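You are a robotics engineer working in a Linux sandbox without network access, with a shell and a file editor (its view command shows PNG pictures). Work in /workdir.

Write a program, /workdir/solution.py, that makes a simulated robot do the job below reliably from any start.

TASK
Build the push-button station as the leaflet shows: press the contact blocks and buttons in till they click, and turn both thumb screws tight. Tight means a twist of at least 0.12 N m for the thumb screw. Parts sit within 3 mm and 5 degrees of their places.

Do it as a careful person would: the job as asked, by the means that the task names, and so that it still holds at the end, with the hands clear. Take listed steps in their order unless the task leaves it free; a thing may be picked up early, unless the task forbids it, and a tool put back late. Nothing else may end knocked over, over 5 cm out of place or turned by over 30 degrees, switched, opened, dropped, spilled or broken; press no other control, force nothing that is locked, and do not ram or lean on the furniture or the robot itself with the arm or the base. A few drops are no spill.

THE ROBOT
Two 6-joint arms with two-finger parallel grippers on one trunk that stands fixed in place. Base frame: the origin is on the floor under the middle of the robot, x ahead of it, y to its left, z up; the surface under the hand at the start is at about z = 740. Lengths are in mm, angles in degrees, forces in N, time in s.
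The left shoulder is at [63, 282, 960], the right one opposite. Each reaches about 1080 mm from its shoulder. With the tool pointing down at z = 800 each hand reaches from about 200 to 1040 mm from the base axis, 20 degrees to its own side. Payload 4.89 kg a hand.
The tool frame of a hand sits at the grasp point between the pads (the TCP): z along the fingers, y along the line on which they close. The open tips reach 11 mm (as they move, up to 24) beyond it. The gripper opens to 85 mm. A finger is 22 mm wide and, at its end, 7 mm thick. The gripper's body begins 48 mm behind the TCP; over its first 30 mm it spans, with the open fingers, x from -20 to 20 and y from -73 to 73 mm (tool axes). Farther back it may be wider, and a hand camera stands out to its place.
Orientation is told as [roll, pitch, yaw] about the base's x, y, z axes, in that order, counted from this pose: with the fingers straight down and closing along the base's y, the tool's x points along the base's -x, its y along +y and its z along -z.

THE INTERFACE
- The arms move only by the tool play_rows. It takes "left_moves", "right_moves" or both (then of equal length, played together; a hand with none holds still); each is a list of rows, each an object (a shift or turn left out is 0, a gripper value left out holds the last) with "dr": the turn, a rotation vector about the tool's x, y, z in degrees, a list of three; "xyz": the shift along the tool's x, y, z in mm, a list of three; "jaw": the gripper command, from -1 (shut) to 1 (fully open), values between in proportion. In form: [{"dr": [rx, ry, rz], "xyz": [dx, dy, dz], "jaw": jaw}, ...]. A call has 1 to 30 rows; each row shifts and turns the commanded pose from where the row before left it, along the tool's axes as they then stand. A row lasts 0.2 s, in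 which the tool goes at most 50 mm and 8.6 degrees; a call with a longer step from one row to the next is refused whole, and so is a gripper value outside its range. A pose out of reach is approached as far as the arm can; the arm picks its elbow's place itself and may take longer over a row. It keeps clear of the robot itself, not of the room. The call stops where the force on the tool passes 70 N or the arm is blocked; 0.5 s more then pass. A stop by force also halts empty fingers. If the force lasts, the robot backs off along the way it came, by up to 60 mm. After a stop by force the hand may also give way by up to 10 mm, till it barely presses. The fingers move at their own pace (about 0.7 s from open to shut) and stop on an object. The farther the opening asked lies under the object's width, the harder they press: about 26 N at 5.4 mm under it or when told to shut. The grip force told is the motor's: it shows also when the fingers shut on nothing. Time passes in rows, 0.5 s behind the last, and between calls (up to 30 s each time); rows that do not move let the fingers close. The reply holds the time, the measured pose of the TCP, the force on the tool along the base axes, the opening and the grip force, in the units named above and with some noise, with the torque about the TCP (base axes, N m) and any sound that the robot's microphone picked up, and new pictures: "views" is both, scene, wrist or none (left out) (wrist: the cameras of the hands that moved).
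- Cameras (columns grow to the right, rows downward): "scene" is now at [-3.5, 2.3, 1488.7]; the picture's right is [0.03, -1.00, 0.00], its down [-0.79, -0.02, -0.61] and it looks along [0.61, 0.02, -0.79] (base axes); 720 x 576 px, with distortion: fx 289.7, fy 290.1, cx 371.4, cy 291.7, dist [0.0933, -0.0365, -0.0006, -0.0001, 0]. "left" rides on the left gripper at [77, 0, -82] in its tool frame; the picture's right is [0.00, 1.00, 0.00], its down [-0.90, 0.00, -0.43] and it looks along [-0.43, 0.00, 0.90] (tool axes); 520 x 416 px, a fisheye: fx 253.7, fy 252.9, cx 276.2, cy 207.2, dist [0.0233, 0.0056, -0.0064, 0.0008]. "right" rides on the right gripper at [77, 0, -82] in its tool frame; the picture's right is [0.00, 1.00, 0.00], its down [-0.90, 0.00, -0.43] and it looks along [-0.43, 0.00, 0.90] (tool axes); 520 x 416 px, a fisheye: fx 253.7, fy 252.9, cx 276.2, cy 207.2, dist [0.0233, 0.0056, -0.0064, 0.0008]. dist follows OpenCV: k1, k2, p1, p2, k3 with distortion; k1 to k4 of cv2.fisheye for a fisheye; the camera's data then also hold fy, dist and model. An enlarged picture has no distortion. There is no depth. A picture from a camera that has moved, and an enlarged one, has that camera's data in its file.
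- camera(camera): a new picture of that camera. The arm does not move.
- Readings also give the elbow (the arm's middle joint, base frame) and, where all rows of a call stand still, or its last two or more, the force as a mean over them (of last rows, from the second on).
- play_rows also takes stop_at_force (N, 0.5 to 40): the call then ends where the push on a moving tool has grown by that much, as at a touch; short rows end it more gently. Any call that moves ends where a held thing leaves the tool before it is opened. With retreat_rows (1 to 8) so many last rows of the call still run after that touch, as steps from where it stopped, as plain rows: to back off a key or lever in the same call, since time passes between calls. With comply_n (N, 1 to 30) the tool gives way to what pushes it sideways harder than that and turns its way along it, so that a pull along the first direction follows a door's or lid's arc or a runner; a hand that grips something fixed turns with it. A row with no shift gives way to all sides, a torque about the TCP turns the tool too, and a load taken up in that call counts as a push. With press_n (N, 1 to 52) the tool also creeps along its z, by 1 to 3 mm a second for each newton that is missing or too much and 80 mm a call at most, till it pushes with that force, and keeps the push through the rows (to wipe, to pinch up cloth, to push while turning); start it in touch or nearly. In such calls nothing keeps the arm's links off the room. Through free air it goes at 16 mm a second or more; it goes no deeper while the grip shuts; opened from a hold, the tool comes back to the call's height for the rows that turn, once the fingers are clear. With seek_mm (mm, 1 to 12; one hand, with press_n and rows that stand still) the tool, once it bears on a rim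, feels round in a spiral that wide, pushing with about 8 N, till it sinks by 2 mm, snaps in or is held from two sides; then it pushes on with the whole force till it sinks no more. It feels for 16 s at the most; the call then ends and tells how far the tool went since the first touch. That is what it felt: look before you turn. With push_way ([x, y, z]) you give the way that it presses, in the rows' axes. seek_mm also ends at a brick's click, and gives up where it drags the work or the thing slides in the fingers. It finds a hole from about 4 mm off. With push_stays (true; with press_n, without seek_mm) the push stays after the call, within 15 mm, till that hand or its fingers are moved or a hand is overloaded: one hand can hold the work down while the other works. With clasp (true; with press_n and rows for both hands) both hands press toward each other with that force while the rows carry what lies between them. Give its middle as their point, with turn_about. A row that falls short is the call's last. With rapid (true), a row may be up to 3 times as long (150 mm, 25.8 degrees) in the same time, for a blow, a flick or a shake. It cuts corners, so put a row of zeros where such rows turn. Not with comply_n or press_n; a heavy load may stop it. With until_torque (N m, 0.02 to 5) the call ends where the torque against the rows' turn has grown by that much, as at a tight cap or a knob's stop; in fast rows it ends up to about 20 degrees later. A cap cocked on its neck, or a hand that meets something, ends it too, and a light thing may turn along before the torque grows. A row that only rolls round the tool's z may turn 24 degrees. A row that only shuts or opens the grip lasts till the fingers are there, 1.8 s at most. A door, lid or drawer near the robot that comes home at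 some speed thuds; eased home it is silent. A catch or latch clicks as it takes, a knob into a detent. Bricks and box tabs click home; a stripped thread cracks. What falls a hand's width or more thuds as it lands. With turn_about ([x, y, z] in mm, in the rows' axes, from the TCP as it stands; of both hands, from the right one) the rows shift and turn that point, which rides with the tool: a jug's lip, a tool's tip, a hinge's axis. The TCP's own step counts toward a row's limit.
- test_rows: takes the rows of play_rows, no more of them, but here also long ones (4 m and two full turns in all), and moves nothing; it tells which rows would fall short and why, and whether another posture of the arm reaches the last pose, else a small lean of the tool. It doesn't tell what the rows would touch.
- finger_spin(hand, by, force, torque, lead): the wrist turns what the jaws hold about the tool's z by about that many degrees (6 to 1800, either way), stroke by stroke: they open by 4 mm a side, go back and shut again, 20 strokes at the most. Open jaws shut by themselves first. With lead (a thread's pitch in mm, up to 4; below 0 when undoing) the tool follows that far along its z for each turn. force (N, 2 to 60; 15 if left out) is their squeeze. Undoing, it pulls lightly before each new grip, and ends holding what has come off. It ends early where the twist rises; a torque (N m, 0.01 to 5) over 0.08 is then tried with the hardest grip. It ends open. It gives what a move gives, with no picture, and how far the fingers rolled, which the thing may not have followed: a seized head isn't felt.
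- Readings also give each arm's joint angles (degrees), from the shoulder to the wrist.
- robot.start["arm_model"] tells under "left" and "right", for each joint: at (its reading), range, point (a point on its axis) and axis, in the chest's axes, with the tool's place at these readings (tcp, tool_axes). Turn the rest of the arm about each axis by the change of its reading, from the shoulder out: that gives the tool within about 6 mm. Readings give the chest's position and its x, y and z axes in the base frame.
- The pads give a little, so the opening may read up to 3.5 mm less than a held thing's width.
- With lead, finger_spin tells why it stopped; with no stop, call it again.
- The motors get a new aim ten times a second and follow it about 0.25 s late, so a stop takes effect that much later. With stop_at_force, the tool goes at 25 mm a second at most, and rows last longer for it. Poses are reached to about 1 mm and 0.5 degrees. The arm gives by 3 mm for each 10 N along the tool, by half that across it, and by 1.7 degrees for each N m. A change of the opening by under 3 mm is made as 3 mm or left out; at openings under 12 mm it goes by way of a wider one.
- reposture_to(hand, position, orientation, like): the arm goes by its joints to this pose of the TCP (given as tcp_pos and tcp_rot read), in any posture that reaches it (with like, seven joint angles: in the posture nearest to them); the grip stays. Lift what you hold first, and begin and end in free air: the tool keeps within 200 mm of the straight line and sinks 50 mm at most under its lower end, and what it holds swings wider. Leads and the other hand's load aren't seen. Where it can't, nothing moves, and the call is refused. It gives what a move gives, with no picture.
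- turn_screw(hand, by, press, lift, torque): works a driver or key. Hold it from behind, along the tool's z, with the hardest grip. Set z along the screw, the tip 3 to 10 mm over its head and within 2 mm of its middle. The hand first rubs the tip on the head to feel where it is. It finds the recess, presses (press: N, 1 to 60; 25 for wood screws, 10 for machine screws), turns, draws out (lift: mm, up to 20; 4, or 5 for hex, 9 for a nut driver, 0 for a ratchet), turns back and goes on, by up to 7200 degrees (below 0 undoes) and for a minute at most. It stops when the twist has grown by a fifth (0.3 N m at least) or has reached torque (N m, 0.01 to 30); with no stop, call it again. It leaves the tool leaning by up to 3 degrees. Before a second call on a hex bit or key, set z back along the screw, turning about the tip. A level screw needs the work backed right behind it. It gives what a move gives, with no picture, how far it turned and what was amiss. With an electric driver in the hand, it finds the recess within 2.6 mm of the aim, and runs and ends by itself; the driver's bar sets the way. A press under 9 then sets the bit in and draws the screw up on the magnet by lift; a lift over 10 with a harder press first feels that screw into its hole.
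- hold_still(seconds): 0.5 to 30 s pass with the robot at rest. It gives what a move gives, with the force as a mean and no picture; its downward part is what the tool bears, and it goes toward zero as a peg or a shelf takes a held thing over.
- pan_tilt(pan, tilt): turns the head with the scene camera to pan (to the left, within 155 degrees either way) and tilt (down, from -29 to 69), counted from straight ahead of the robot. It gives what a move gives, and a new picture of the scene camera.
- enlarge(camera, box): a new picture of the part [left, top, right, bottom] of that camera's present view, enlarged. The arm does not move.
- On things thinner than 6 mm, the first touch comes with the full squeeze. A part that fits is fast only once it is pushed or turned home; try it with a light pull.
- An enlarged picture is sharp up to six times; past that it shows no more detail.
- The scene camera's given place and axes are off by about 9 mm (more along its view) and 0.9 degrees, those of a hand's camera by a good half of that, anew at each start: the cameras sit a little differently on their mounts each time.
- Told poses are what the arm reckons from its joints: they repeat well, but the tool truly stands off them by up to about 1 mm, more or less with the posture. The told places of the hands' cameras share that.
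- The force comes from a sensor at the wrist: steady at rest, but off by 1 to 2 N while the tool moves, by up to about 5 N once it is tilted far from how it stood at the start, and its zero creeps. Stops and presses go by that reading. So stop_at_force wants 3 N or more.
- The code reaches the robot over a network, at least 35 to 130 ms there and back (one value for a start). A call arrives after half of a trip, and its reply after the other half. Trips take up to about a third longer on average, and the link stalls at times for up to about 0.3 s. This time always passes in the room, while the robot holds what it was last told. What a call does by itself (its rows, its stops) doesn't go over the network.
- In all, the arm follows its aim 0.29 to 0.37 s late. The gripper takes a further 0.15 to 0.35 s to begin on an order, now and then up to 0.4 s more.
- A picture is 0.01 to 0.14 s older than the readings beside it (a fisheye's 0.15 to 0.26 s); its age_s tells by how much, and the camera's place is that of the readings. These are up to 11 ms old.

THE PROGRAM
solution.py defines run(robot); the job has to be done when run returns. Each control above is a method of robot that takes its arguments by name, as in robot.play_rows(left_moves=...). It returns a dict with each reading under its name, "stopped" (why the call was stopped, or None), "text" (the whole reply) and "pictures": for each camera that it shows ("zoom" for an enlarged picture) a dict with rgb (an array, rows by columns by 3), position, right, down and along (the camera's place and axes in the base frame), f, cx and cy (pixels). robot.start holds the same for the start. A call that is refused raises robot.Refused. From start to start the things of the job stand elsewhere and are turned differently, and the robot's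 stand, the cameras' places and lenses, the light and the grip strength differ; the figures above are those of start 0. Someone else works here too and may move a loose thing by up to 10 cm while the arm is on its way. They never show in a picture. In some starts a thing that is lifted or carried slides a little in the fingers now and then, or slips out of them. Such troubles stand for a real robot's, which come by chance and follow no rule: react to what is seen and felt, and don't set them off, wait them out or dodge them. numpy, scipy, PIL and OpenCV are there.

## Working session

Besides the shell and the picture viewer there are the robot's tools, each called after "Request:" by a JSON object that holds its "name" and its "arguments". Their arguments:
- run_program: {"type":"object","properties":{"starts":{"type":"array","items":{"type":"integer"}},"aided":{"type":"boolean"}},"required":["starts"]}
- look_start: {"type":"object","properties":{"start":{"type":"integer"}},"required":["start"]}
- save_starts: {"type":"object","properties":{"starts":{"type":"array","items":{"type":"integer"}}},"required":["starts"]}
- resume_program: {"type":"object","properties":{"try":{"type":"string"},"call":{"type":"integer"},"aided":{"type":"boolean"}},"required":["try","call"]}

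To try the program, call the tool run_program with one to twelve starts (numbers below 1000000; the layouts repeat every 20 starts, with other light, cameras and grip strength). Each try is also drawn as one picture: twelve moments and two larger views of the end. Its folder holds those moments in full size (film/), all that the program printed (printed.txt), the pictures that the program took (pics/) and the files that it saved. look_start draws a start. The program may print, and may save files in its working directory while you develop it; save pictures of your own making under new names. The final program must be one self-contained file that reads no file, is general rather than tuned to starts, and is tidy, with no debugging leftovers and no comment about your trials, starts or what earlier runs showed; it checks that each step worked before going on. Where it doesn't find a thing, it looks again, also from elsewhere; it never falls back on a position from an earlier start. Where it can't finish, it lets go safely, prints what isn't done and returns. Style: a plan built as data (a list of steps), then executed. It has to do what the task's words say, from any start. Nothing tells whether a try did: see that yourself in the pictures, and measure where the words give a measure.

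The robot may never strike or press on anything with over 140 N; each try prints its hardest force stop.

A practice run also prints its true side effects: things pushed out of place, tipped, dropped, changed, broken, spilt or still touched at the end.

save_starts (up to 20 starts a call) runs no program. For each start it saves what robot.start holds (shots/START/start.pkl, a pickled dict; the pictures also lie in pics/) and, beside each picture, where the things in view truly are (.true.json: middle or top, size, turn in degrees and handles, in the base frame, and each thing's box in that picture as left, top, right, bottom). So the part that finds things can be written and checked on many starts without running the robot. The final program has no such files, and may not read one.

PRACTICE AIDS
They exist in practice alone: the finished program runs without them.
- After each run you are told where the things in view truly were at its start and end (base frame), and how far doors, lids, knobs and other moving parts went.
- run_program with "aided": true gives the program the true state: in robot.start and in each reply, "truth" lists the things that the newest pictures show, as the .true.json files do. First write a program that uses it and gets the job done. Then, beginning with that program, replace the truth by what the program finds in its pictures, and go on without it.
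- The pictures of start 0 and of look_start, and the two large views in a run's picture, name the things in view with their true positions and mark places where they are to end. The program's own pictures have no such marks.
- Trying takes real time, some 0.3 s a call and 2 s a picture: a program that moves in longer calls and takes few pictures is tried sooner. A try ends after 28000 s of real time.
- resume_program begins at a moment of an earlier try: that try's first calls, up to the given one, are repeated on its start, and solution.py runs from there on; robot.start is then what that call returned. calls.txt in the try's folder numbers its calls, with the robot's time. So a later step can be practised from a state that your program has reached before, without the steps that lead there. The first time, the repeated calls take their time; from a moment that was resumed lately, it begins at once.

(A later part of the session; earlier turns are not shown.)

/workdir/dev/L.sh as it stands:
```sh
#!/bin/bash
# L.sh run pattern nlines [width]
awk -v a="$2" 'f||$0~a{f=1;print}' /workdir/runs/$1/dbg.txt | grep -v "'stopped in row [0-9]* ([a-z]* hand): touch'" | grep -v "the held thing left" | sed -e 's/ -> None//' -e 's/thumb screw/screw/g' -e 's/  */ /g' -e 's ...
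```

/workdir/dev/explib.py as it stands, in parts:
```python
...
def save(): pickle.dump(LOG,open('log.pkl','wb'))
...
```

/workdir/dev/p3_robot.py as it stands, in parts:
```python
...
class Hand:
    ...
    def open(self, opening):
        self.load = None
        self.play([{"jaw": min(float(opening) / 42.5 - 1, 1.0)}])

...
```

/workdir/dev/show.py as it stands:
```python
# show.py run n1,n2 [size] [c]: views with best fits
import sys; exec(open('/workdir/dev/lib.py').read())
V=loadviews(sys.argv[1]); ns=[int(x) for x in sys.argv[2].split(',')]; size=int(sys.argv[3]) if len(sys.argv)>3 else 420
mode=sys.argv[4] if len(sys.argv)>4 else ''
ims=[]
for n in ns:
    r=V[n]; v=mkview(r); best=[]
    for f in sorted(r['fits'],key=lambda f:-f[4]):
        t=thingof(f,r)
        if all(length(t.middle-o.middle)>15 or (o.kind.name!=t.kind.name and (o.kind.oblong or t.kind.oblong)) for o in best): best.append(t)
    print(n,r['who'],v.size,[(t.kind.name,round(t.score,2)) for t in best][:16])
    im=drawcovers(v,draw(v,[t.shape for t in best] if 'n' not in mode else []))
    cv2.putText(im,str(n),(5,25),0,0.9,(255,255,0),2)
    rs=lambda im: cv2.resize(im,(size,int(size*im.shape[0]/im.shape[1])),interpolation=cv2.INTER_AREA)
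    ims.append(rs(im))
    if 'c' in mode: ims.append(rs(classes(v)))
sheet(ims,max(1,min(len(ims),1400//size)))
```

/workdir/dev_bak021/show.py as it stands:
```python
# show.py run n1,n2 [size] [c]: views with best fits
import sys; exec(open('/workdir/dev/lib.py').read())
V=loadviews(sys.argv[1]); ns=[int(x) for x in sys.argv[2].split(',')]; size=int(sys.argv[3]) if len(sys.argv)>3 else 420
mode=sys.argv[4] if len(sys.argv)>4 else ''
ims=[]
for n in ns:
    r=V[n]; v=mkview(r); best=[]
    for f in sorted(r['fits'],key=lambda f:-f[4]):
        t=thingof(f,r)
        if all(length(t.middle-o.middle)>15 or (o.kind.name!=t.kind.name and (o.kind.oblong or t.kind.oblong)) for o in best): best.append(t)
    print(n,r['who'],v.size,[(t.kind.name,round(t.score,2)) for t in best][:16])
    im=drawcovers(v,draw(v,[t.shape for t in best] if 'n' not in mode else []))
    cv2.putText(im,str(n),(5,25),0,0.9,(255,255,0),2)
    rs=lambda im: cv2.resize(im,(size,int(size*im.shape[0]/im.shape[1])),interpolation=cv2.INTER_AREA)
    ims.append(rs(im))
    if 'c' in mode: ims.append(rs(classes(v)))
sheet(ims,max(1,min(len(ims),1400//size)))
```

Request:
{"name": "run_program", "arguments": {"starts": [0,4,5,6,7,12,13,14,18,19], "aided": true}}

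```text
start 0: the program ran to its end; ended at 1308 s after 546 calls; force stops 0; side effects: none; picture: runs/022_start0/film.png
truly, at the start (base frame, mm): station base middle [569.0, 43.0, 762.0], turned 98.0 degrees; station lid middle [722.0, -23.0, 753.0], turned 63.0 degrees; contact block middle [398.0, 67.0, 747.0], turned 76.0 degrees; push button middle [483.0, 2.0, 756.0], turned 165.0 degrees; contact block middle [390.0, 140.0, 747.0], turned 94.0 degrees; push button middle [593.0, -217.0, 756.0], turned -136.0 degrees; contact block middle [532.0, 277.0, 747.0], turned -151.0 degrees; push button middle [699.0, -268.0, 756.0], turned 133.0 degrees; contact block middle [444.0, 257.0, 747.0], turned 6.0 degrees; mushroom button middle [450.0, -248.0, 762.0], turned -17.0 degrees; thumb screw middle [769.0, 222.0, 759.0], turned 100.0 degrees; thumb screw middle [777.0, 173.0, 759.0], turned 100.0 degrees; screw stand middle [773.0, 198.0, 750.0], turned -80.0 degrees; stick box middle [440.0, -525.0, 754.0], turned -90.0 degrees
truly, at the end (base frame, mm): station base middle [558.0, 29.0, 762.0], turned 102.0 degrees; station lid middle [556.0, 38.0, 775.0], turned 102.0 degrees; contact block middle [552.0, 58.0, 758.0], turned -79.0 degrees; push button middle [569.0, -24.0, 791.0], turned -130.0 degrees; contact block middle [569.0, -24.0, 758.0], turned 102.0 degrees; push button middle [560.0, 17.0, 791.0], turned 168.0 degrees; contact block middle [561.0, 17.0, 758.0], turned 102.0 degrees; push button middle [552.0, 58.0, 791.0], turned 77.0 degrees; contact block middle [544.0, 99.0, 758.0], turned -79.0 degrees; mushroom button middle [543.0, 99.0, 796.0], turned -76.0 degrees; thumb screw middle [536.0, 137.0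, 787.0], turned 94.0 degrees; thumb screw middle [577.0, -62.0, 787.0], turned 99.0 degrees
first green contact block: the green block slipped out of the right hand
red contact block: the red block slipped out of the right hand
lid: the lid slipped out of the right hand
The station is built.

start 4: the program ran to its end; ended at 1024 s after 406 calls; force stops 0; side effects: none; picture: runs/022_start4/film.png
truly, at the start (base frame, mm): station base middle [582.0, 70.0, 762.0], turned -92.0 degrees; station lid middle [742.0, 202.0, 753.0], turned -86.0 degrees; contact block middle [672.0, -9.0, 747.0], turned -91.0 degrees; push button middle [540.0, -203.0, 756.0], turned 111.0 degrees; contact block middle [501.0, 337.0, 747.0], turned -37.0 degrees; push button middle [499.0, 26.0, 756.0], turned -150.0 degrees; contact block middle [399.0, 238.0, 747.0], turned 37.0 degrees; push button middle [671.0, -248.0, 756.0], turned 82.0 degrees; contact block middle [664.0, 308.0, 747.0], turned -87.0 degrees; mushroom button middle [550.0, -141.0, 762.0], turned -98.0 degrees; thumb screw middle [604.0, 295.0, 759.0], turned 74.0 degrees; thumb screw middle [590.0, 247.0, 759.0], turned 74.0 degrees; screw stand middle [597.0, 271.0, 750.0], turned -106.0 degrees; stick box middle [440.0, -425.0, 754.0], turned -90.0 degrees; shipping label middle [663.0, -480.0, 815.0], turned -90.0 degrees; wrist camera middle [553.0, -470.0, 758.0], turned -86.0 degrees
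truly, at the end (base frame, mm): station base middle [576.0, 64.0, 762.0], turned -93.0 degrees; station lid middle [576.0, 55.0, 775.0], turned -93.0 degrees; contact block middle [579.0, 118.0, 758.0], turned -93.0 degrees; push button middle [579.0, 118.0, 791.0], turned 160.0 degrees; contact block middle [575.0, 35.0, 758.0], turned 87.0 degrees; push button middle [577.0, 76.0, 791.0], turned -92.0 degrees; contact block middle [577.0, 77.0, 758.0], turned 87.0 degrees; push button middle [575.0, 34.0, 791.0], turned 150.0 degrees; contact block middle [573.0, -7.0, 758.0], turned 88.0 degrees; mushroom button middle [573.0, -8.0, 796.0], turned -47.0 degrees; thumb screw middle [571.0, -46.0, 787.0], turned 42.0 degrees; thumb screw middle [581.0, 157.0, 787.0], turned 49.0 degrees
The station is built.

start 5: the program ran to its end; ended at 1044 s after 439 calls; force stops 0; side effects: none; picture: runs/022_start5/film.png
truly, at the start (base frame, mm): station base middle [458.0, 19.0, 762.0], turned -88.0 degrees; station lid middle [584.0, 50.0, 753.0], turned -112.0 degrees; contact block middle [371.0, 144.0, 747.0], turned -65.0 degrees; push button middle [490.0, -276.0, 756.0], turned 74.0 degrees; contact block middle [623.0, 258.0, 747.0], turned 31.0 degrees; push button middle [384.0, -432.0, 756.0], turned 136.0 degrees; contact block middle [355.0, 74.0, 747.0], turned 83.0 degrees; push button middle [380.0, 8.0, 756.0], turned -43.0 degrees; contact block middle [343.0, 316.0, 747.0], turned 63.0 degrees; mushroom button middle [406.0, -142.0, 762.0], turned -1.0 degrees; thumb screw middle [510.0, 305.0, 759.0], turned 114.0 degrees; thumb screw middle [531.0, 260.0, 759.0], turned 114.0 degrees; leaflet middle [787.0,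 100.0, 873.0], turned -91.0 degrees; shipping label middle [563.0, -580.0, 815.0], turned -90.0 degrees; label feeder middle [601.0, -580.0, 777.0], turned -90.0 degrees; screw stand middle [521.0, 283.0, 750.0], turned -66.0 degrees
truly, at the end (base frame, mm): station base middle [454.0, 14.0, 762.0], turned -88.0 degrees; station lid middle [455.0, 6.0, 775.0], turned -88.0 degrees; contact block middle [454.0, 27.0, 758.0], turned 92.0 degrees; push button middle [452.0, 69.0, 791.0], turned 6.0 degrees; contact block middle [456.0, -15.0, 758.0], turned 92.0 degrees; push button middle [454.0, 27.0, 791.0], turned 49.0 degrees; push button middle [456.0, -15.0, 791.0], turned -113.0 degrees; contact block middle [457.0, -57.0, 758.0], turned 93.0 degrees; mushroom button middle [458.0, -57.0, 796.0], turned 47.0 degrees; thumb screw middle [459.0, -96.0, 787.0], turned 87.0 degrees; thumb screw middle [451.0, 108.0, 787.0], turned 93.0 degrees
blue button: the blue button slipped out of the right hand
The station is built.

start 6: the program ran to its end; ended at 981 s after 395 calls; force stops 0; side effects: none; picture: runs/022_start6/film.png
truly, at the start (base frame, mm): station base middle [708.0, -278.0, 762.0], turned 174.0 degrees; station lid middle [701.0, -93.0, 753.0], turned 83.0 degrees; contact block middle [548.0, 12.0, 747.0], turned 73.0 degrees; push button middle [465.0, -146.0, 756.0], turned -95.0 degrees; contact block middle [513.0, 271.0, 747.0], turned 109.0 degrees; push button middle [658.0, -366.0, 756.0], turned -116.0 degrees; contact block middle [686.0, 79.0, 747.0], turned 61.0 degrees; push button middle [584.0, -88.0, 756.0], turned -96.0 degrees; contact block middle [590.0, 304.0, 747.0], turned -13.0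 degrees; mushroom button middle [544.0, -425.0, 762.0], turned 109.0 degrees; thumb screw middle [724.0, 216.0, 759.0], turned 91.0 degrees; thumb screw middle [724.0, 166.0, 759.0], turned 91.0 degrees; stick box middle [490.0, -525.0, 754.0], turned -90.0 degrees; sensor box middle [490.0, -618.0, 758.0], turned -90.0 degrees; wrist camera middle [603.0, -570.0, 758.0], turned -86.0 degrees; shipping label middle [713.0, -580.0, 815.0], turned -90.0 degrees
truly, at the end (base frame, mm): station base middle [699.0, -276.0, 762.0], turned 175.0 degrees; station lid middle [691.0, -275.0, 775.0], turned 175.0 degrees; contact block middle [754.0, -281.0, 758.0], turned 175.0 degrees; push button middle [754.0, -281.0, 791.0], turned -89.0 degrees; contact block middle [670.0, -274.0, 758.0], turned 175.0 degrees; push button middle [712.0, -277.0, 791.0], turned -124.0 degrees; contact block middle [712.0, -277.0, 758.0], turned 175.0 degrees; push button middle [670.0, -273.0, 791.0], turned -92.0 degrees; contact block middle [628.0, -270.0, 758.0], turned 175.0 degrees; mushroom button middle [628.0, -270.0, 796.0], turned 116.0 degrees; thumb screw middle [589.0, -266.0, 787.0], turned 76.0 degrees; thumb screw middle [793.0, -284.0, 787.0], turned 82.0 degrees
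The station is built.

start 7: the program ran to its end; ended at 1007 s after 389 calls; force stops 0; side effects: none; picture: runs/022_start7/film.png
truly, at the start (base frame, mm): station base middle [430.0, 265.0, 762.0], turned -107.0 degrees; station lid middle [621.0, 68.0, 753.0], turned -85.0 degrees; contact block middle [703.0, 316.0, 747.0], turned 73.0 degrees; push button middle [534.0, -379.0, 756.0], turned 22.0 degrees; contact block middle [619.0, 285.0, 747.0], turned 82.0 degrees; push button middle [419.0, -51.0, 756.0], turned -8.0 degrees; contact block middle [296.0, 44.0, 747.0], turned 131.0 degrees; push button middle [303.0, 177.0, 756.0], turned 52.0 degrees; contact block middle [318.0, 237.0, 747.0], turned 94.0 degrees; mushroom button middle [456.0, -132.0, 762.0], turned -128.0 degrees; thumb screw middle [555.0, 338.0, 759.0], turned 86.0 degrees; thumb screw middle [552.0, 288.0, 759.0], turned 86.0 degrees; screw stand middle [554.0, 313.0, 750.0], turned -94.0 degrees; leaflet middle [800.0, -1.0, 873.0], turned -90.0 degrees; shipping label middle [563.0, -530.0, 815.0], turned -90.0 degrees; label feeder middle [601.0, -530.0, 777.0], turned -90.0 degrees
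truly, at the end (base frame, mm): station base middle [418.0, 258.0, 762.0], turned -107.0 degrees; station lid middle [416.0, 249.0, 775.0], turned -107.0 degrees; contact block middle [409.0, 230.0, 758.0], turned 73.0 degrees; push button middle [434.0, 309.0, 791.0], turned 94.0 degrees; contact block middle [434.0, 310.0, 758.0], turned 72.0 degrees; push button middle [422.0, 269.0, 791.0], turned 65.0 degrees; contact block middle [422.0, 270.0, 758.0], turned 73.0 degrees; push button middle [409.0, 229.0, 791.0], turned -9.0 degrees; contact block middle [397.0, 189.0, 758.0], turned 73.0 degrees; mushroom button middle [397.0, 189.0, 796.0], turned -88.0 degrees; thumb screw middle [385.0, 152.0, 787.0], turned 41.0 degrees; thumb screw middle [446.0, 347.0, 787.0], turned 48.0 degrees
The station is built.

start 12: the program ran to its end; ended at 1062 s after 397 calls; force stops 0; side effects: none; picture: runs/022_start12/film.png
truly, at the start (base frame, mm): station base middle [596.0, 116.0, 762.0], turned -79.0 degrees; station lid middle [702.0, 38.0, 753.0], turned 91.0 degrees; contact block middle [471.0, 11.0, 747.0], turned -134.0 degrees; push button middle [495.0, 180.0, 756.0], turned -13.0 degrees; contact block middle [510.0, 301.0, 747.0], turned -34.0 degrees; push button middle [498.0, -115.0, 756.0], turned -171.0 degrees; contact block middle [445.0, 124.0, 747.0], turned 38.0 degrees; push button middle [411.0, -232.0, 756.0], turned -6.0 degrees; contact block middle [454.0, 302.0, 747.0], turned 103.0 degrees; mushroom button middle [540.0, -212.0, 762.0], turned -8.0 degrees; thumb screw middle [576.0, 357.0, 759.0], turned 104.0 degrees; thumb screw middle [588.0, 309.0, 759.0], turned 104.0 degrees; screw stand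 middle [582.0, 333.0, 750.0], turned -76.0 degrees; stick box middle [440.0, -425.0, 754.0], turned -90.0 degrees; shipping label middle [663.0, -480.0, 815.0], turned -90.0 degrees; wrist camera middle [553.0, -470.0, 758.0], turned -86.0 degrees
truly, at the end (base frame, mm): station base middle [583.0, 108.0, 762.0], turned -79.0 degrees; station lid middle [585.0, 100.0, 775.0], turned -79.0 degrees; contact block middle [581.0, 121.0, 758.0], turned 101.0 degrees; push button middle [573.0, 162.0, 791.0], turned -50.0 degrees; contact block middle [589.0, 79.0, 758.0], turned 101.0 degrees; push button middle [581.0, 121.0, 791.0], turned -114.0 degrees; contact block middle [573.0, 162.0, 758.0], turned 101.0 degrees; push button middle [589.0, 80.0, 791.0], turned 62.0 degrees; contact block middle [596.0, 38.0, 758.0], turned 100.0 degrees; mushroom button middle [596.0, 38.0, 796.0], turned -71.0 degrees; thumb screw middle [603.0, 0.0, 787.0], turned 89.0 degrees; thumb screw middle [566.0, 200.0, 787.0], turned 94.0 degrees
The station is built.

start 13: the program ran to its end; ended at 954 s after 395 calls; force stops 0; side effects: none; picture: runs/022_start13/film.png
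truly, at the start (base frame, mm): station base middle [599.0, 39.0, 762.0], turned 77.0 degrees; station lid middle [721.0, 131.0, 753.0], turned -83.0 degrees; contact block middle [736.0, 341.0, 747.0], turned 127.0 degrees; push button middle [732.0, -69.0, 756.0], turned 166.0 degrees; contact block middle [394.0, 422.0, 747.0], turned -9.0 degrees; push button middle [485.0, -152.0, 756.0], turned -7.0 degrees; contact block middle [537.0, 223.0, 747.0], turned 173.0 degrees; push button middle [653.0, -172.0, 756.0], turned 2.0 degrees; contact block middle [529.0, 338.0, 747.0], turned -9.0 degrees; mushroom button middle [520.0, -301.0, 762.0], turned -125.0 degrees; thumb screw middle [631.0, 350.0, 759.0], turned 84.0 degrees; thumb screw middle [626.0, 301.0, 759.0], turned 84.0 degrees; screw stand middle [629.0, 325.0, 750.0], turned -96.0 degrees; shipping label middle [663.0, -480.0, 815.0], turned -90.0 degrees; wrist camera middle [553.0, -470.0, 758.0], turned -86.0 degrees; stick box middle [440.0, -425.0, 754.0], turned -90.0 degrees
truly, at the end (base frame, mm): station base middle [600.0, 38.0, 762.0], turned 76.0 degrees; station lid middle [602.0, 45.0, 775.0], turned 76.0 degrees; push button middle [587.0, -16.0, 791.0], turned -148.0 degrees; contact block middle [607.0, 66.0, 758.0], turned 77.0 degrees; push button middle [597.0, 25.0, 791.0], turned 37.0 degrees; contact block middle [587.0, -15.0, 758.0], turned 76.0 degrees; push button middle [607.0, 66.0, 791.0], turned 47.0 degrees; contact block middle [617.0, 107.0, 758.0], turned 77.0 degrees; mushroom button middle [617.0, 107.0, 796.0], turned -69.0 degrees; thumb screw middle [626.0, 145.0, 787.0], turned 46.0 degrees; thumb screw middle [577.0, -53.0, 787.0], turned 41.0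 degrees
The station is built.

start 14: the program ran to its end; ended at 1060 s after 431 calls; force stops 0; side effects: none; picture: runs/022_start14/film.png
truly, at the start (base frame, mm): station base middle [507.0, 60.0, 762.0], turned -102.0 degrees; station lid middle [636.0, 46.0, 753.0], turned -90.0 degrees; contact block middle [480.0, 285.0, 747.0], turned -64.0 degrees; push button middle [381.0, -158.0, 756.0], turned -76.0 degrees; contact block middle [339.0, 442.0, 747.0], turned 172.0 degrees; push button middle [549.0, -141.0, 756.0], turned -127.0 degrees; contact block middle [465.0, 348.0, 747.0], turned 63.0 degrees; push button middle [376.0, 19.0, 756.0], turned 13.0 degrees; contact block middle [311.0, 208.0, 747.0], turned 163.0 degrees; mushroom button middle [397.0, -267.0, 762.0], turned -32.0 degrees; thumb screw middle [632.0, 360.0, 759.0], turned 104.0 degrees; thumb screw middle [644.0, 312.0, 759.0], turned 104.0 degrees; screw stand middle [638.0, 336.0, 750.0], turned -76.0 degrees; shipping label middle [563.0, -480.0, 815.0], turned -90.0 degrees; label feeder middle [601.0, -480.0, 777.0], turned -90.0 degrees; leaflet middle [795.0, 47.0, 873.0], turned -95.0 degrees
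truly, at the end (base frame, mm): station base middle [507.0, 56.0, 762.0], turned -102.0 degrees; station lid middle [505.0, 47.0, 775.0], turned -102.0 degrees; contact block middle [518.0, 109.0, 758.0], turned 77.0 degrees; push button middle [518.0, 109.0, 791.0], turned -35.0 degrees; contact block middle [501.0, 27.0, 758.0], turned 78.0 degrees; push button middle [509.0, 68.0, 791.0], turned -76.0 degrees; contact block middle [510.0, 68.0, 758.0], turned 78.0 degrees; push button middle [500.0, 27.0, 791.0], turned 71.0 degrees; contact block middle [492.0, -14.0, 758.0], turned 78.0 degrees; mushroom button middle [492.0, -14.0, 796.0], turned 19.0 degrees; thumb screw middle [484.0, -52.0, 787.0], turned 73.0 degrees; thumb screw middle [526.0, 147.0, 787.0], turned 74.0 degrees
third green contact block: the fingers met 0 mm instead of the green block
The station is built.

start 18: the program ran to its end; ended at 1380 s after 694 calls; force stops 0; side effects: none; picture: runs/022_start18/film.png
truly, at the start (base frame, mm): station base middle [422.0, -171.0, 762.0], turned 91.0 degrees; station lid middle [527.0, 28.0, 753.0], turned 173.0 degrees; contact block middle [639.0, 233.0, 747.0], turned -131.0 degrees; push button middle [530.0, -360.0, 756.0], turned -8.0 degrees; contact block middle [734.0, 263.0, 747.0], turned 71.0 degrees; push button middle [527.0, -424.0, 756.0], turned -11.0 degrees; contact block middle [506.0, -71.0, 747.0], turned 173.0 degrees; push button middle [509.0, -212.0, 756.0], turned 3.0 degrees; contact block middle [520.0, 268.0, 747.0], turned 120.0 degrees; mushroom button middle [617.0, -417.0, 762.0], turned 170.0 degrees; thumb screw middle [726.0, 156.0, 759.0], turned 89.0 degrees; thumb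 screw middle [725.0, 106.0, 759.0], turned 89.0 degrees; sensor box middle [490.0, -618.0, 758.0], turned -90.0 degrees; stick box middle [490.0, -525.0, 754.0], turned -90.0 degrees; wrist camera middle [603.0, -570.0, 758.0], turned -86.0 degrees; screw stand middle [726.0, 131.0, 750.0], turned -91.0 degrees
truly, at the end (base frame, mm): station base middle [423.0, -170.0, 762.0], turned 92.0 degrees; station lid middle [600.0, -150.0, 753.0], turned 90.0 degrees; contact block middle [423.0, -183.0, 758.0], turned 92.0 degrees; push button middle [530.0, -360.0, 756.0], turned -8.0 degrees; contact block middle [422.0, -141.0, 758.0], turned 92.0 degrees; push button middle [527.0, -424.0, 756.0], turned -11.0 degrees; contact block middle [425.0, -225.0, 758.0], turned -88.0 degrees; push button middle [509.0, -212.0, 756.0], turned 3.0 degrees; contact block middle [421.0, -99.0, 758.0], turned 92.0 degrees; mushroom button middle [617.0, -417.0, 762.0], turned 170.0 degrees; thumb screw middle [726.0, 156.0, 759.0], turned 89.0 degrees; thumb screw middle [725.0, 106.0, 759.0], turned 89.0 degrees
first green contact block: the green block has been moved
lid: the station is not where it was seen
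lid: the station is not where it was seen
lid: the station is not where it was seen
lid: the station is not where it was seen
lid: the station is not where it was seen
lid: the station is not where it was seen
lid: the station is not where it was seen
lid: the station is not where it was seen
lid: the station is not where it was seen
lid: the station is not where it was seen
lid: the station is not where it was seen
lid: the station is not where it was seen
Not done: lid, first thumb screw, second thumb screw, green button, blue button, white button, mushroom button

start 19: the program ran to its end; ended at 1348 s after 598 calls; force stops 0; side effects: none; picture: runs/022_start19/film.png
truly, at the start (base frame, mm): station base middle [370.0, -55.0, 762.0], turned -173.0 degrees; station lid middle [512.0, 110.0, 753.0], turned 168.0 degrees; contact block middle [359.0, 36.0, 747.0], turned -15.0 degrees; push button middle [340.0, -243.0, 756.0], turned 55.0 degrees; contact block middle [482.0, 204.0, 747.0], turned 104.0 degrees; push button middle [568.0, -231.0, 756.0], turned 50.0 degrees; contact block middle [443.0, 292.0, 747.0], turned -151.0 degrees; push button middle [492.0, -143.0, 756.0], turned 51.0 degrees; contact block middle [342.0, 161.0, 747.0], turned 152.0 degrees; mushroom button middle [447.0, -215.0, 762.0], turned -140.0 degrees; thumb screw middle [514.0, 310.0, 759.0], turned 93.0 degrees; thumb screw middle [516.0, 260.0, 759.0], turned 93.0 degrees; shipping label middle [513.0, -530.0, 815.0], turned -90.0 degrees; screw stand middle [515.0, 285.0, 750.0], turned -87.0 degrees; label feeder middle [551.0, -530.0, 777.0], turned -90.0 degrees; leaflet middle [763.0, -24.0, 873.0], turned -87.0 degrees
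truly, at the end (base frame, mm): station base middle [366.0, -56.0, 762.0], turned -173.0 degrees; station lid middle [358.0, -56.0, 775.0], turned -173.0 degrees; contact block middle [420.0, -49.0, 758.0], turned 7.0 degrees; push button middle [340.0, -243.0, 756.0], turned 55.0 degrees; contact block middle [378.0, -54.0, 758.0], turned 8.0 degrees; push button middle [568.0, -231.0, 756.0], turned 50.0 degrees; contact block middle [336.0, -60.0, 758.0], turned 7.0 degrees; push button middle [492.0, -143.0, 756.0], turned 51.0 degrees; contact block middle [295.0, -65.0, 758.0], turned 7.0 degrees; mushroom button middle [418.0, -137.0, 762.0], turned -141.0 degrees; thumb screw middle [256.0, -70.0, 787.0], turned 78.0 degrees; thumb screw middle [458.0, -44.0, 787.0], turned 81.0 degrees
second thumb screw: the thumb screw does not sit right
second thumb screw: the thumb screw is not where it was seen
second thumb screw: the thumb screw is not where it was seen
second thumb screw: the thumb screw is not where it was seen
second thumb screw: the thumb screw is lost
second thumb screw: the thumb screw is lost
second thumb screw: the thumb screw is lost
second thumb screw: the thumb screw is lost
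second thumb screw: the thumb screw is lost
second thumb screw: the thumb screw is lost
second thumb screw: the thumb screw is lost
second thumb screw: the thumb screw is lost
Not done: second thumb screw, green button, blue button, white button, mushroom button
```

```bash
cd /workdir; dev/L.sh 022_start18 'carry_out.*red contact' 22; echo ------; dev/L.sh 022_start19 'carry_out.*first thumb' 45
```

```text
389 v35 carry_out red contact block -> True (1.9s)
393 v36 survey <station t0 [422.9,-162.5,751.0] y91.7 s0.00> clutter 136 
398 v37 measure left <lid t0 [527.7,28.3,753.0] y172.8 s0.00> -> <lid t0 [527.7,28.4,753.0] y172.9 s0.82> (1.2s)
409 v38 feel -> 1.21 [ 0.1 1.1 -0.4] 
411 v38 take left lid fit58 58.0 mid[-0.1,0.0,14.1] pitch0.1 lean0 
413 v38 feel -> 0.45 [-0.1 -0.4 -0.3] 
418 v39 check_load left mid[0.0,0.0,13.8] pitch0.1 s0.54 err[0.9,0.3,1.9] truetilt 0 vs 0 
418 v39 !! lid: the station is not where it was seen
423 v40 measure left <station t0 [422.9,-162.5,751.0] y91.7 s0.00> 110 (2.3s)
434 v40 feel -> 1.45 [0.1 0.6 1.3] 
437 v40 set_down left 
442 v41 survey <lid t0 [599.1,-119.3,753.0] y89.9 s0.68> <station t0 [422.7,-162.0,751.0] y91.6 s0.84> clutter 120 (3.8s)
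461 v44 locate right lid [422.7,-162.0,751.0] 150 [[422.7,-162.0,762.0]/[0.0,0.0,91.6]] (1.2s)
478 v47 locate right lid [599.1,-119.3,753.0] 150.00 -> <lid t0 [599.5,-120.0,753.0] y90.0 s0.74> true station lid err[-0.5,0.0,-2.0] tilt 0 (10.9s)
496 v48 feel -> 0.85 [ 0. -0.4 -0.8] 
498 v48 take right lid fit58 58.0 mid[0.3,0.0,14.9] pitch0.1 lean0 
500 v48 feel -> 0.61 [-0.5 -0.4 0. ] 
504 v49 check_load right mid[0.2,-0.4,14.4] pitch0.2 s0.53 err[-0.4,-0.7,1.8] truetilt 1 vs 0 
504 v49 !! lid: the station is not where it was seen
509 v50 measure right <station t0 [422.7,-162.0,751.0] y91.6 s0.84> 110 (1.9s)
518 v50 feel -> 1.99 [ 0.7 -1.1 1.5] 
522 v50 set_down right 
------
558 v38 carry_out first screw -> True (2.1s)
563 v39 survey <station t0 [358.5,-58.2,775.0] y-171.8 s0.00> clutter 1380 
570 v40 measure left <screw t0 [513.8,310.5,767.0] y8.2 s0.99> -> <screw t0 [513.4,309.8,767.0] y3.8 s0.83> 
576 v41 feel -> 0.91 [ 0.2 -0.1 0.9] 
578 v41 take left screw fit17.7 18.0 mid[0.2,0.0,24.6] pitch0.1 lean0 
580 v41 feel -> 0.34 [-0.2 -0.2 -0. ] 
588 v42 check_load left mid[0.2,-0.0,24.4] pitch0.2 s0.60 err[0.2,0.1,-0.7] truetilt 1 vs 0 
588 v42 sight_station left -> [358.3,-56.2,740.6]/[-0.0,-0.0,-171.7] s0.81 
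594 v42 feel -> 11.47 [ 0.1 -0.2 11.5] 
601 v42 play_rows {'stopped': 'stopped in row 2 (left hand): it sank and bears again,or is held from two sides','the left tool went since the first touch': [-0.8,-0.4,0.0
601 v42 press left 7 [256.3 -71.8 824. ] 
604 v43 sight_station left <station t0 [358.3,-56.2,775.0] y-171.7 s0.00> -> [357.8,-56.1,740.4]/[-0.0,-0.0,-171.6] s0.77 
604 v43 misfit left second screw -> [0.27 4.23 0.11] 
608 v43 feel -> 0.79 [-0.5 0.3 0.6] 
674 v43 finger_spin {'fingers rolled': 1080.0,'strokes': 7}
736 v43 finger_spin {'fingers rolled': 930.0,'strokes': 6}
764 v43 finger_spin {'stopped': 'the twist at the wrist rose to the torque asked for','fingers rolled': 140.0,'strokes': 3}
767 v44 sight_station left <station t0 [357.8,-56.1,775.0] y-171.6 s0.00> -> [357.6,-55.7,740.1]/[-0.0,-0.0,-172.1] s0.73 
767 v44 misfit left second screw 
767 v44 !! second screw: the screw does not sit right
775 v45 survey <station t0 [357.6,-55.7,775.0] y-172.1 s0.00> clutter 1384 MISSING ['screw'] 
792 v48 locate right screw [357.6,-55.7,775.0] 150 [[256.6,-69.7,772.0]/[-0.0,-0.0,-172.1]] (2.8s)
816 v51 locate left screw [370.0,0.0,760.0] 130 (2.2s)
839 v54 locate right screw [370.0,-200.0,760.0] 130 (3.0s)
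864 v57 locate left screw [560.0,0.0,760.0] 130 -> <screw t90 [497.7,-136.8,748.8] y9.1 s0.55> true push button err[-2.2,5.0,-7.1] tilt 0 (1.7s)
864 v57 hunt screw (6.9s)
889 v60 locate right screw [497.7,-136.8,748.8] 43.85 
889 v60 !! second screw: the screw is not where it was seen
895 v61 survey <mushroom button t0 [415.2,-135.4,776.0] y0.3 s0.88> clutter 1392 MISSING ['screw'] 
912 v64 locate right screw [357.6,-55.7,775.0] 150 [[256.6,-69.7,772.0]/[-0.0,-0.0,-172.1]] (2.8s)
934 v67 locate left screw [370.0,0.0,760.0] 130 (2.8s)
958 v70 locate right screw [370.0,-200.0,760.0] 130 (1.7s)
980 v73 locate left screw [560.0,0.0,760.0] 130 -> <screw t90 [423.1,-133.5,748.8] y26.2 s0.72> true mushroom button err[-2.1,-0.0,-13.1] tilt 0 (3.7s)
980 v73 hunt screw (8.2s)
1005 v76 locate right screw [423.1,-133.5,748.8] 43.85 
1005 v76 !! second screw: the screw is not where it was seen
1011 v77 survey clutter 1392 MISSING ['screw'] 
1030 v80 locate right screw [357.6,-55.7,775.0] 150 [[256.6,-69.7,772.0]/[-0.0,-0.0,-172.1]] (3.3s)
1052 v83 locate left screw [370.0,0.0,760.0] 130 (2.5s)
1073 v86 locate right screw [370.0,-200.0,760.0] 130 (1.4s)
1092 v89 locate left screw [560.0,0.0,760.0] 130 (2.2s)
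1113 v92 locate right screw [560.0,-200.0,760.0] 130 (2.1s)
1133 v95 locate left screw [370.0,200.0,760.0] 130 -> <screw t54 [236.1,158.7,825.2] y-74.0 s0.43> true screw err[-22.9,234.4,33.5] tilt 0 (2.0s)
1133 v95 hunt screw (10.0s)
1148 v98 locate left screw [236.1,158.7,825.2] 43.85 (3.4s)
```

```bash
cd /workdir; python3 dev/show.py 022_start18 39,40,49,50 350; cp pics/m.png /tmp/m1.png; python3 dev/show.py 022_start19 43,44,46,48 350; python3 - <<'E'
from PIL import Image
a=Image.open('/tmp/m1.png'); b=Image.open('/workdir/pics/m.png'); c=Image.new('RGB',(a.width,a.height+b.height)); c.paste(a,(0,0)); c.paste(b,(0,a.height)); c.save('/workdir/pics/m.png')
E
```

```text
39 look_at_place [520 520] [('lid', 0.54), ('station', 0.2)]
40 look_down_on [520 520] [('station', 0.11), ('station', 0.03), ('station', 0.0), ('station', 0.0)]
49 look_at_place [520 520] [('lid', 0.53), ('station', 0.24)]
50 look_down_on [520 520] [('station', 0.17), ('station', 0.0), ('station', 0.0), ('station', 0.0)]
43 look_at_place [520 520] [('thumb screw', 0.84), ('station', 0.77)]
44 look_at_place [520 520] [('station', 0.73), ('thumb screw', 0.05)]
46 look_down_on [520 520] [('thumb screw', 0.42), ('thumb screw', 0.32), ('thumb screw', 0.18), ('thumb screw', 0.13), ('thumb screw', 0.11)]
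48 look_down_on [520 520] [('thumb screw', 0.74), ('thumb screw', 0.62), ('thumb screw', 0.32), ('thumb screw', 0.21), ('thumb screw', 0.13), ('thumb screw', 0.11), ('thumb screw', 0.06), ('thumb screw', 0.03)]
```

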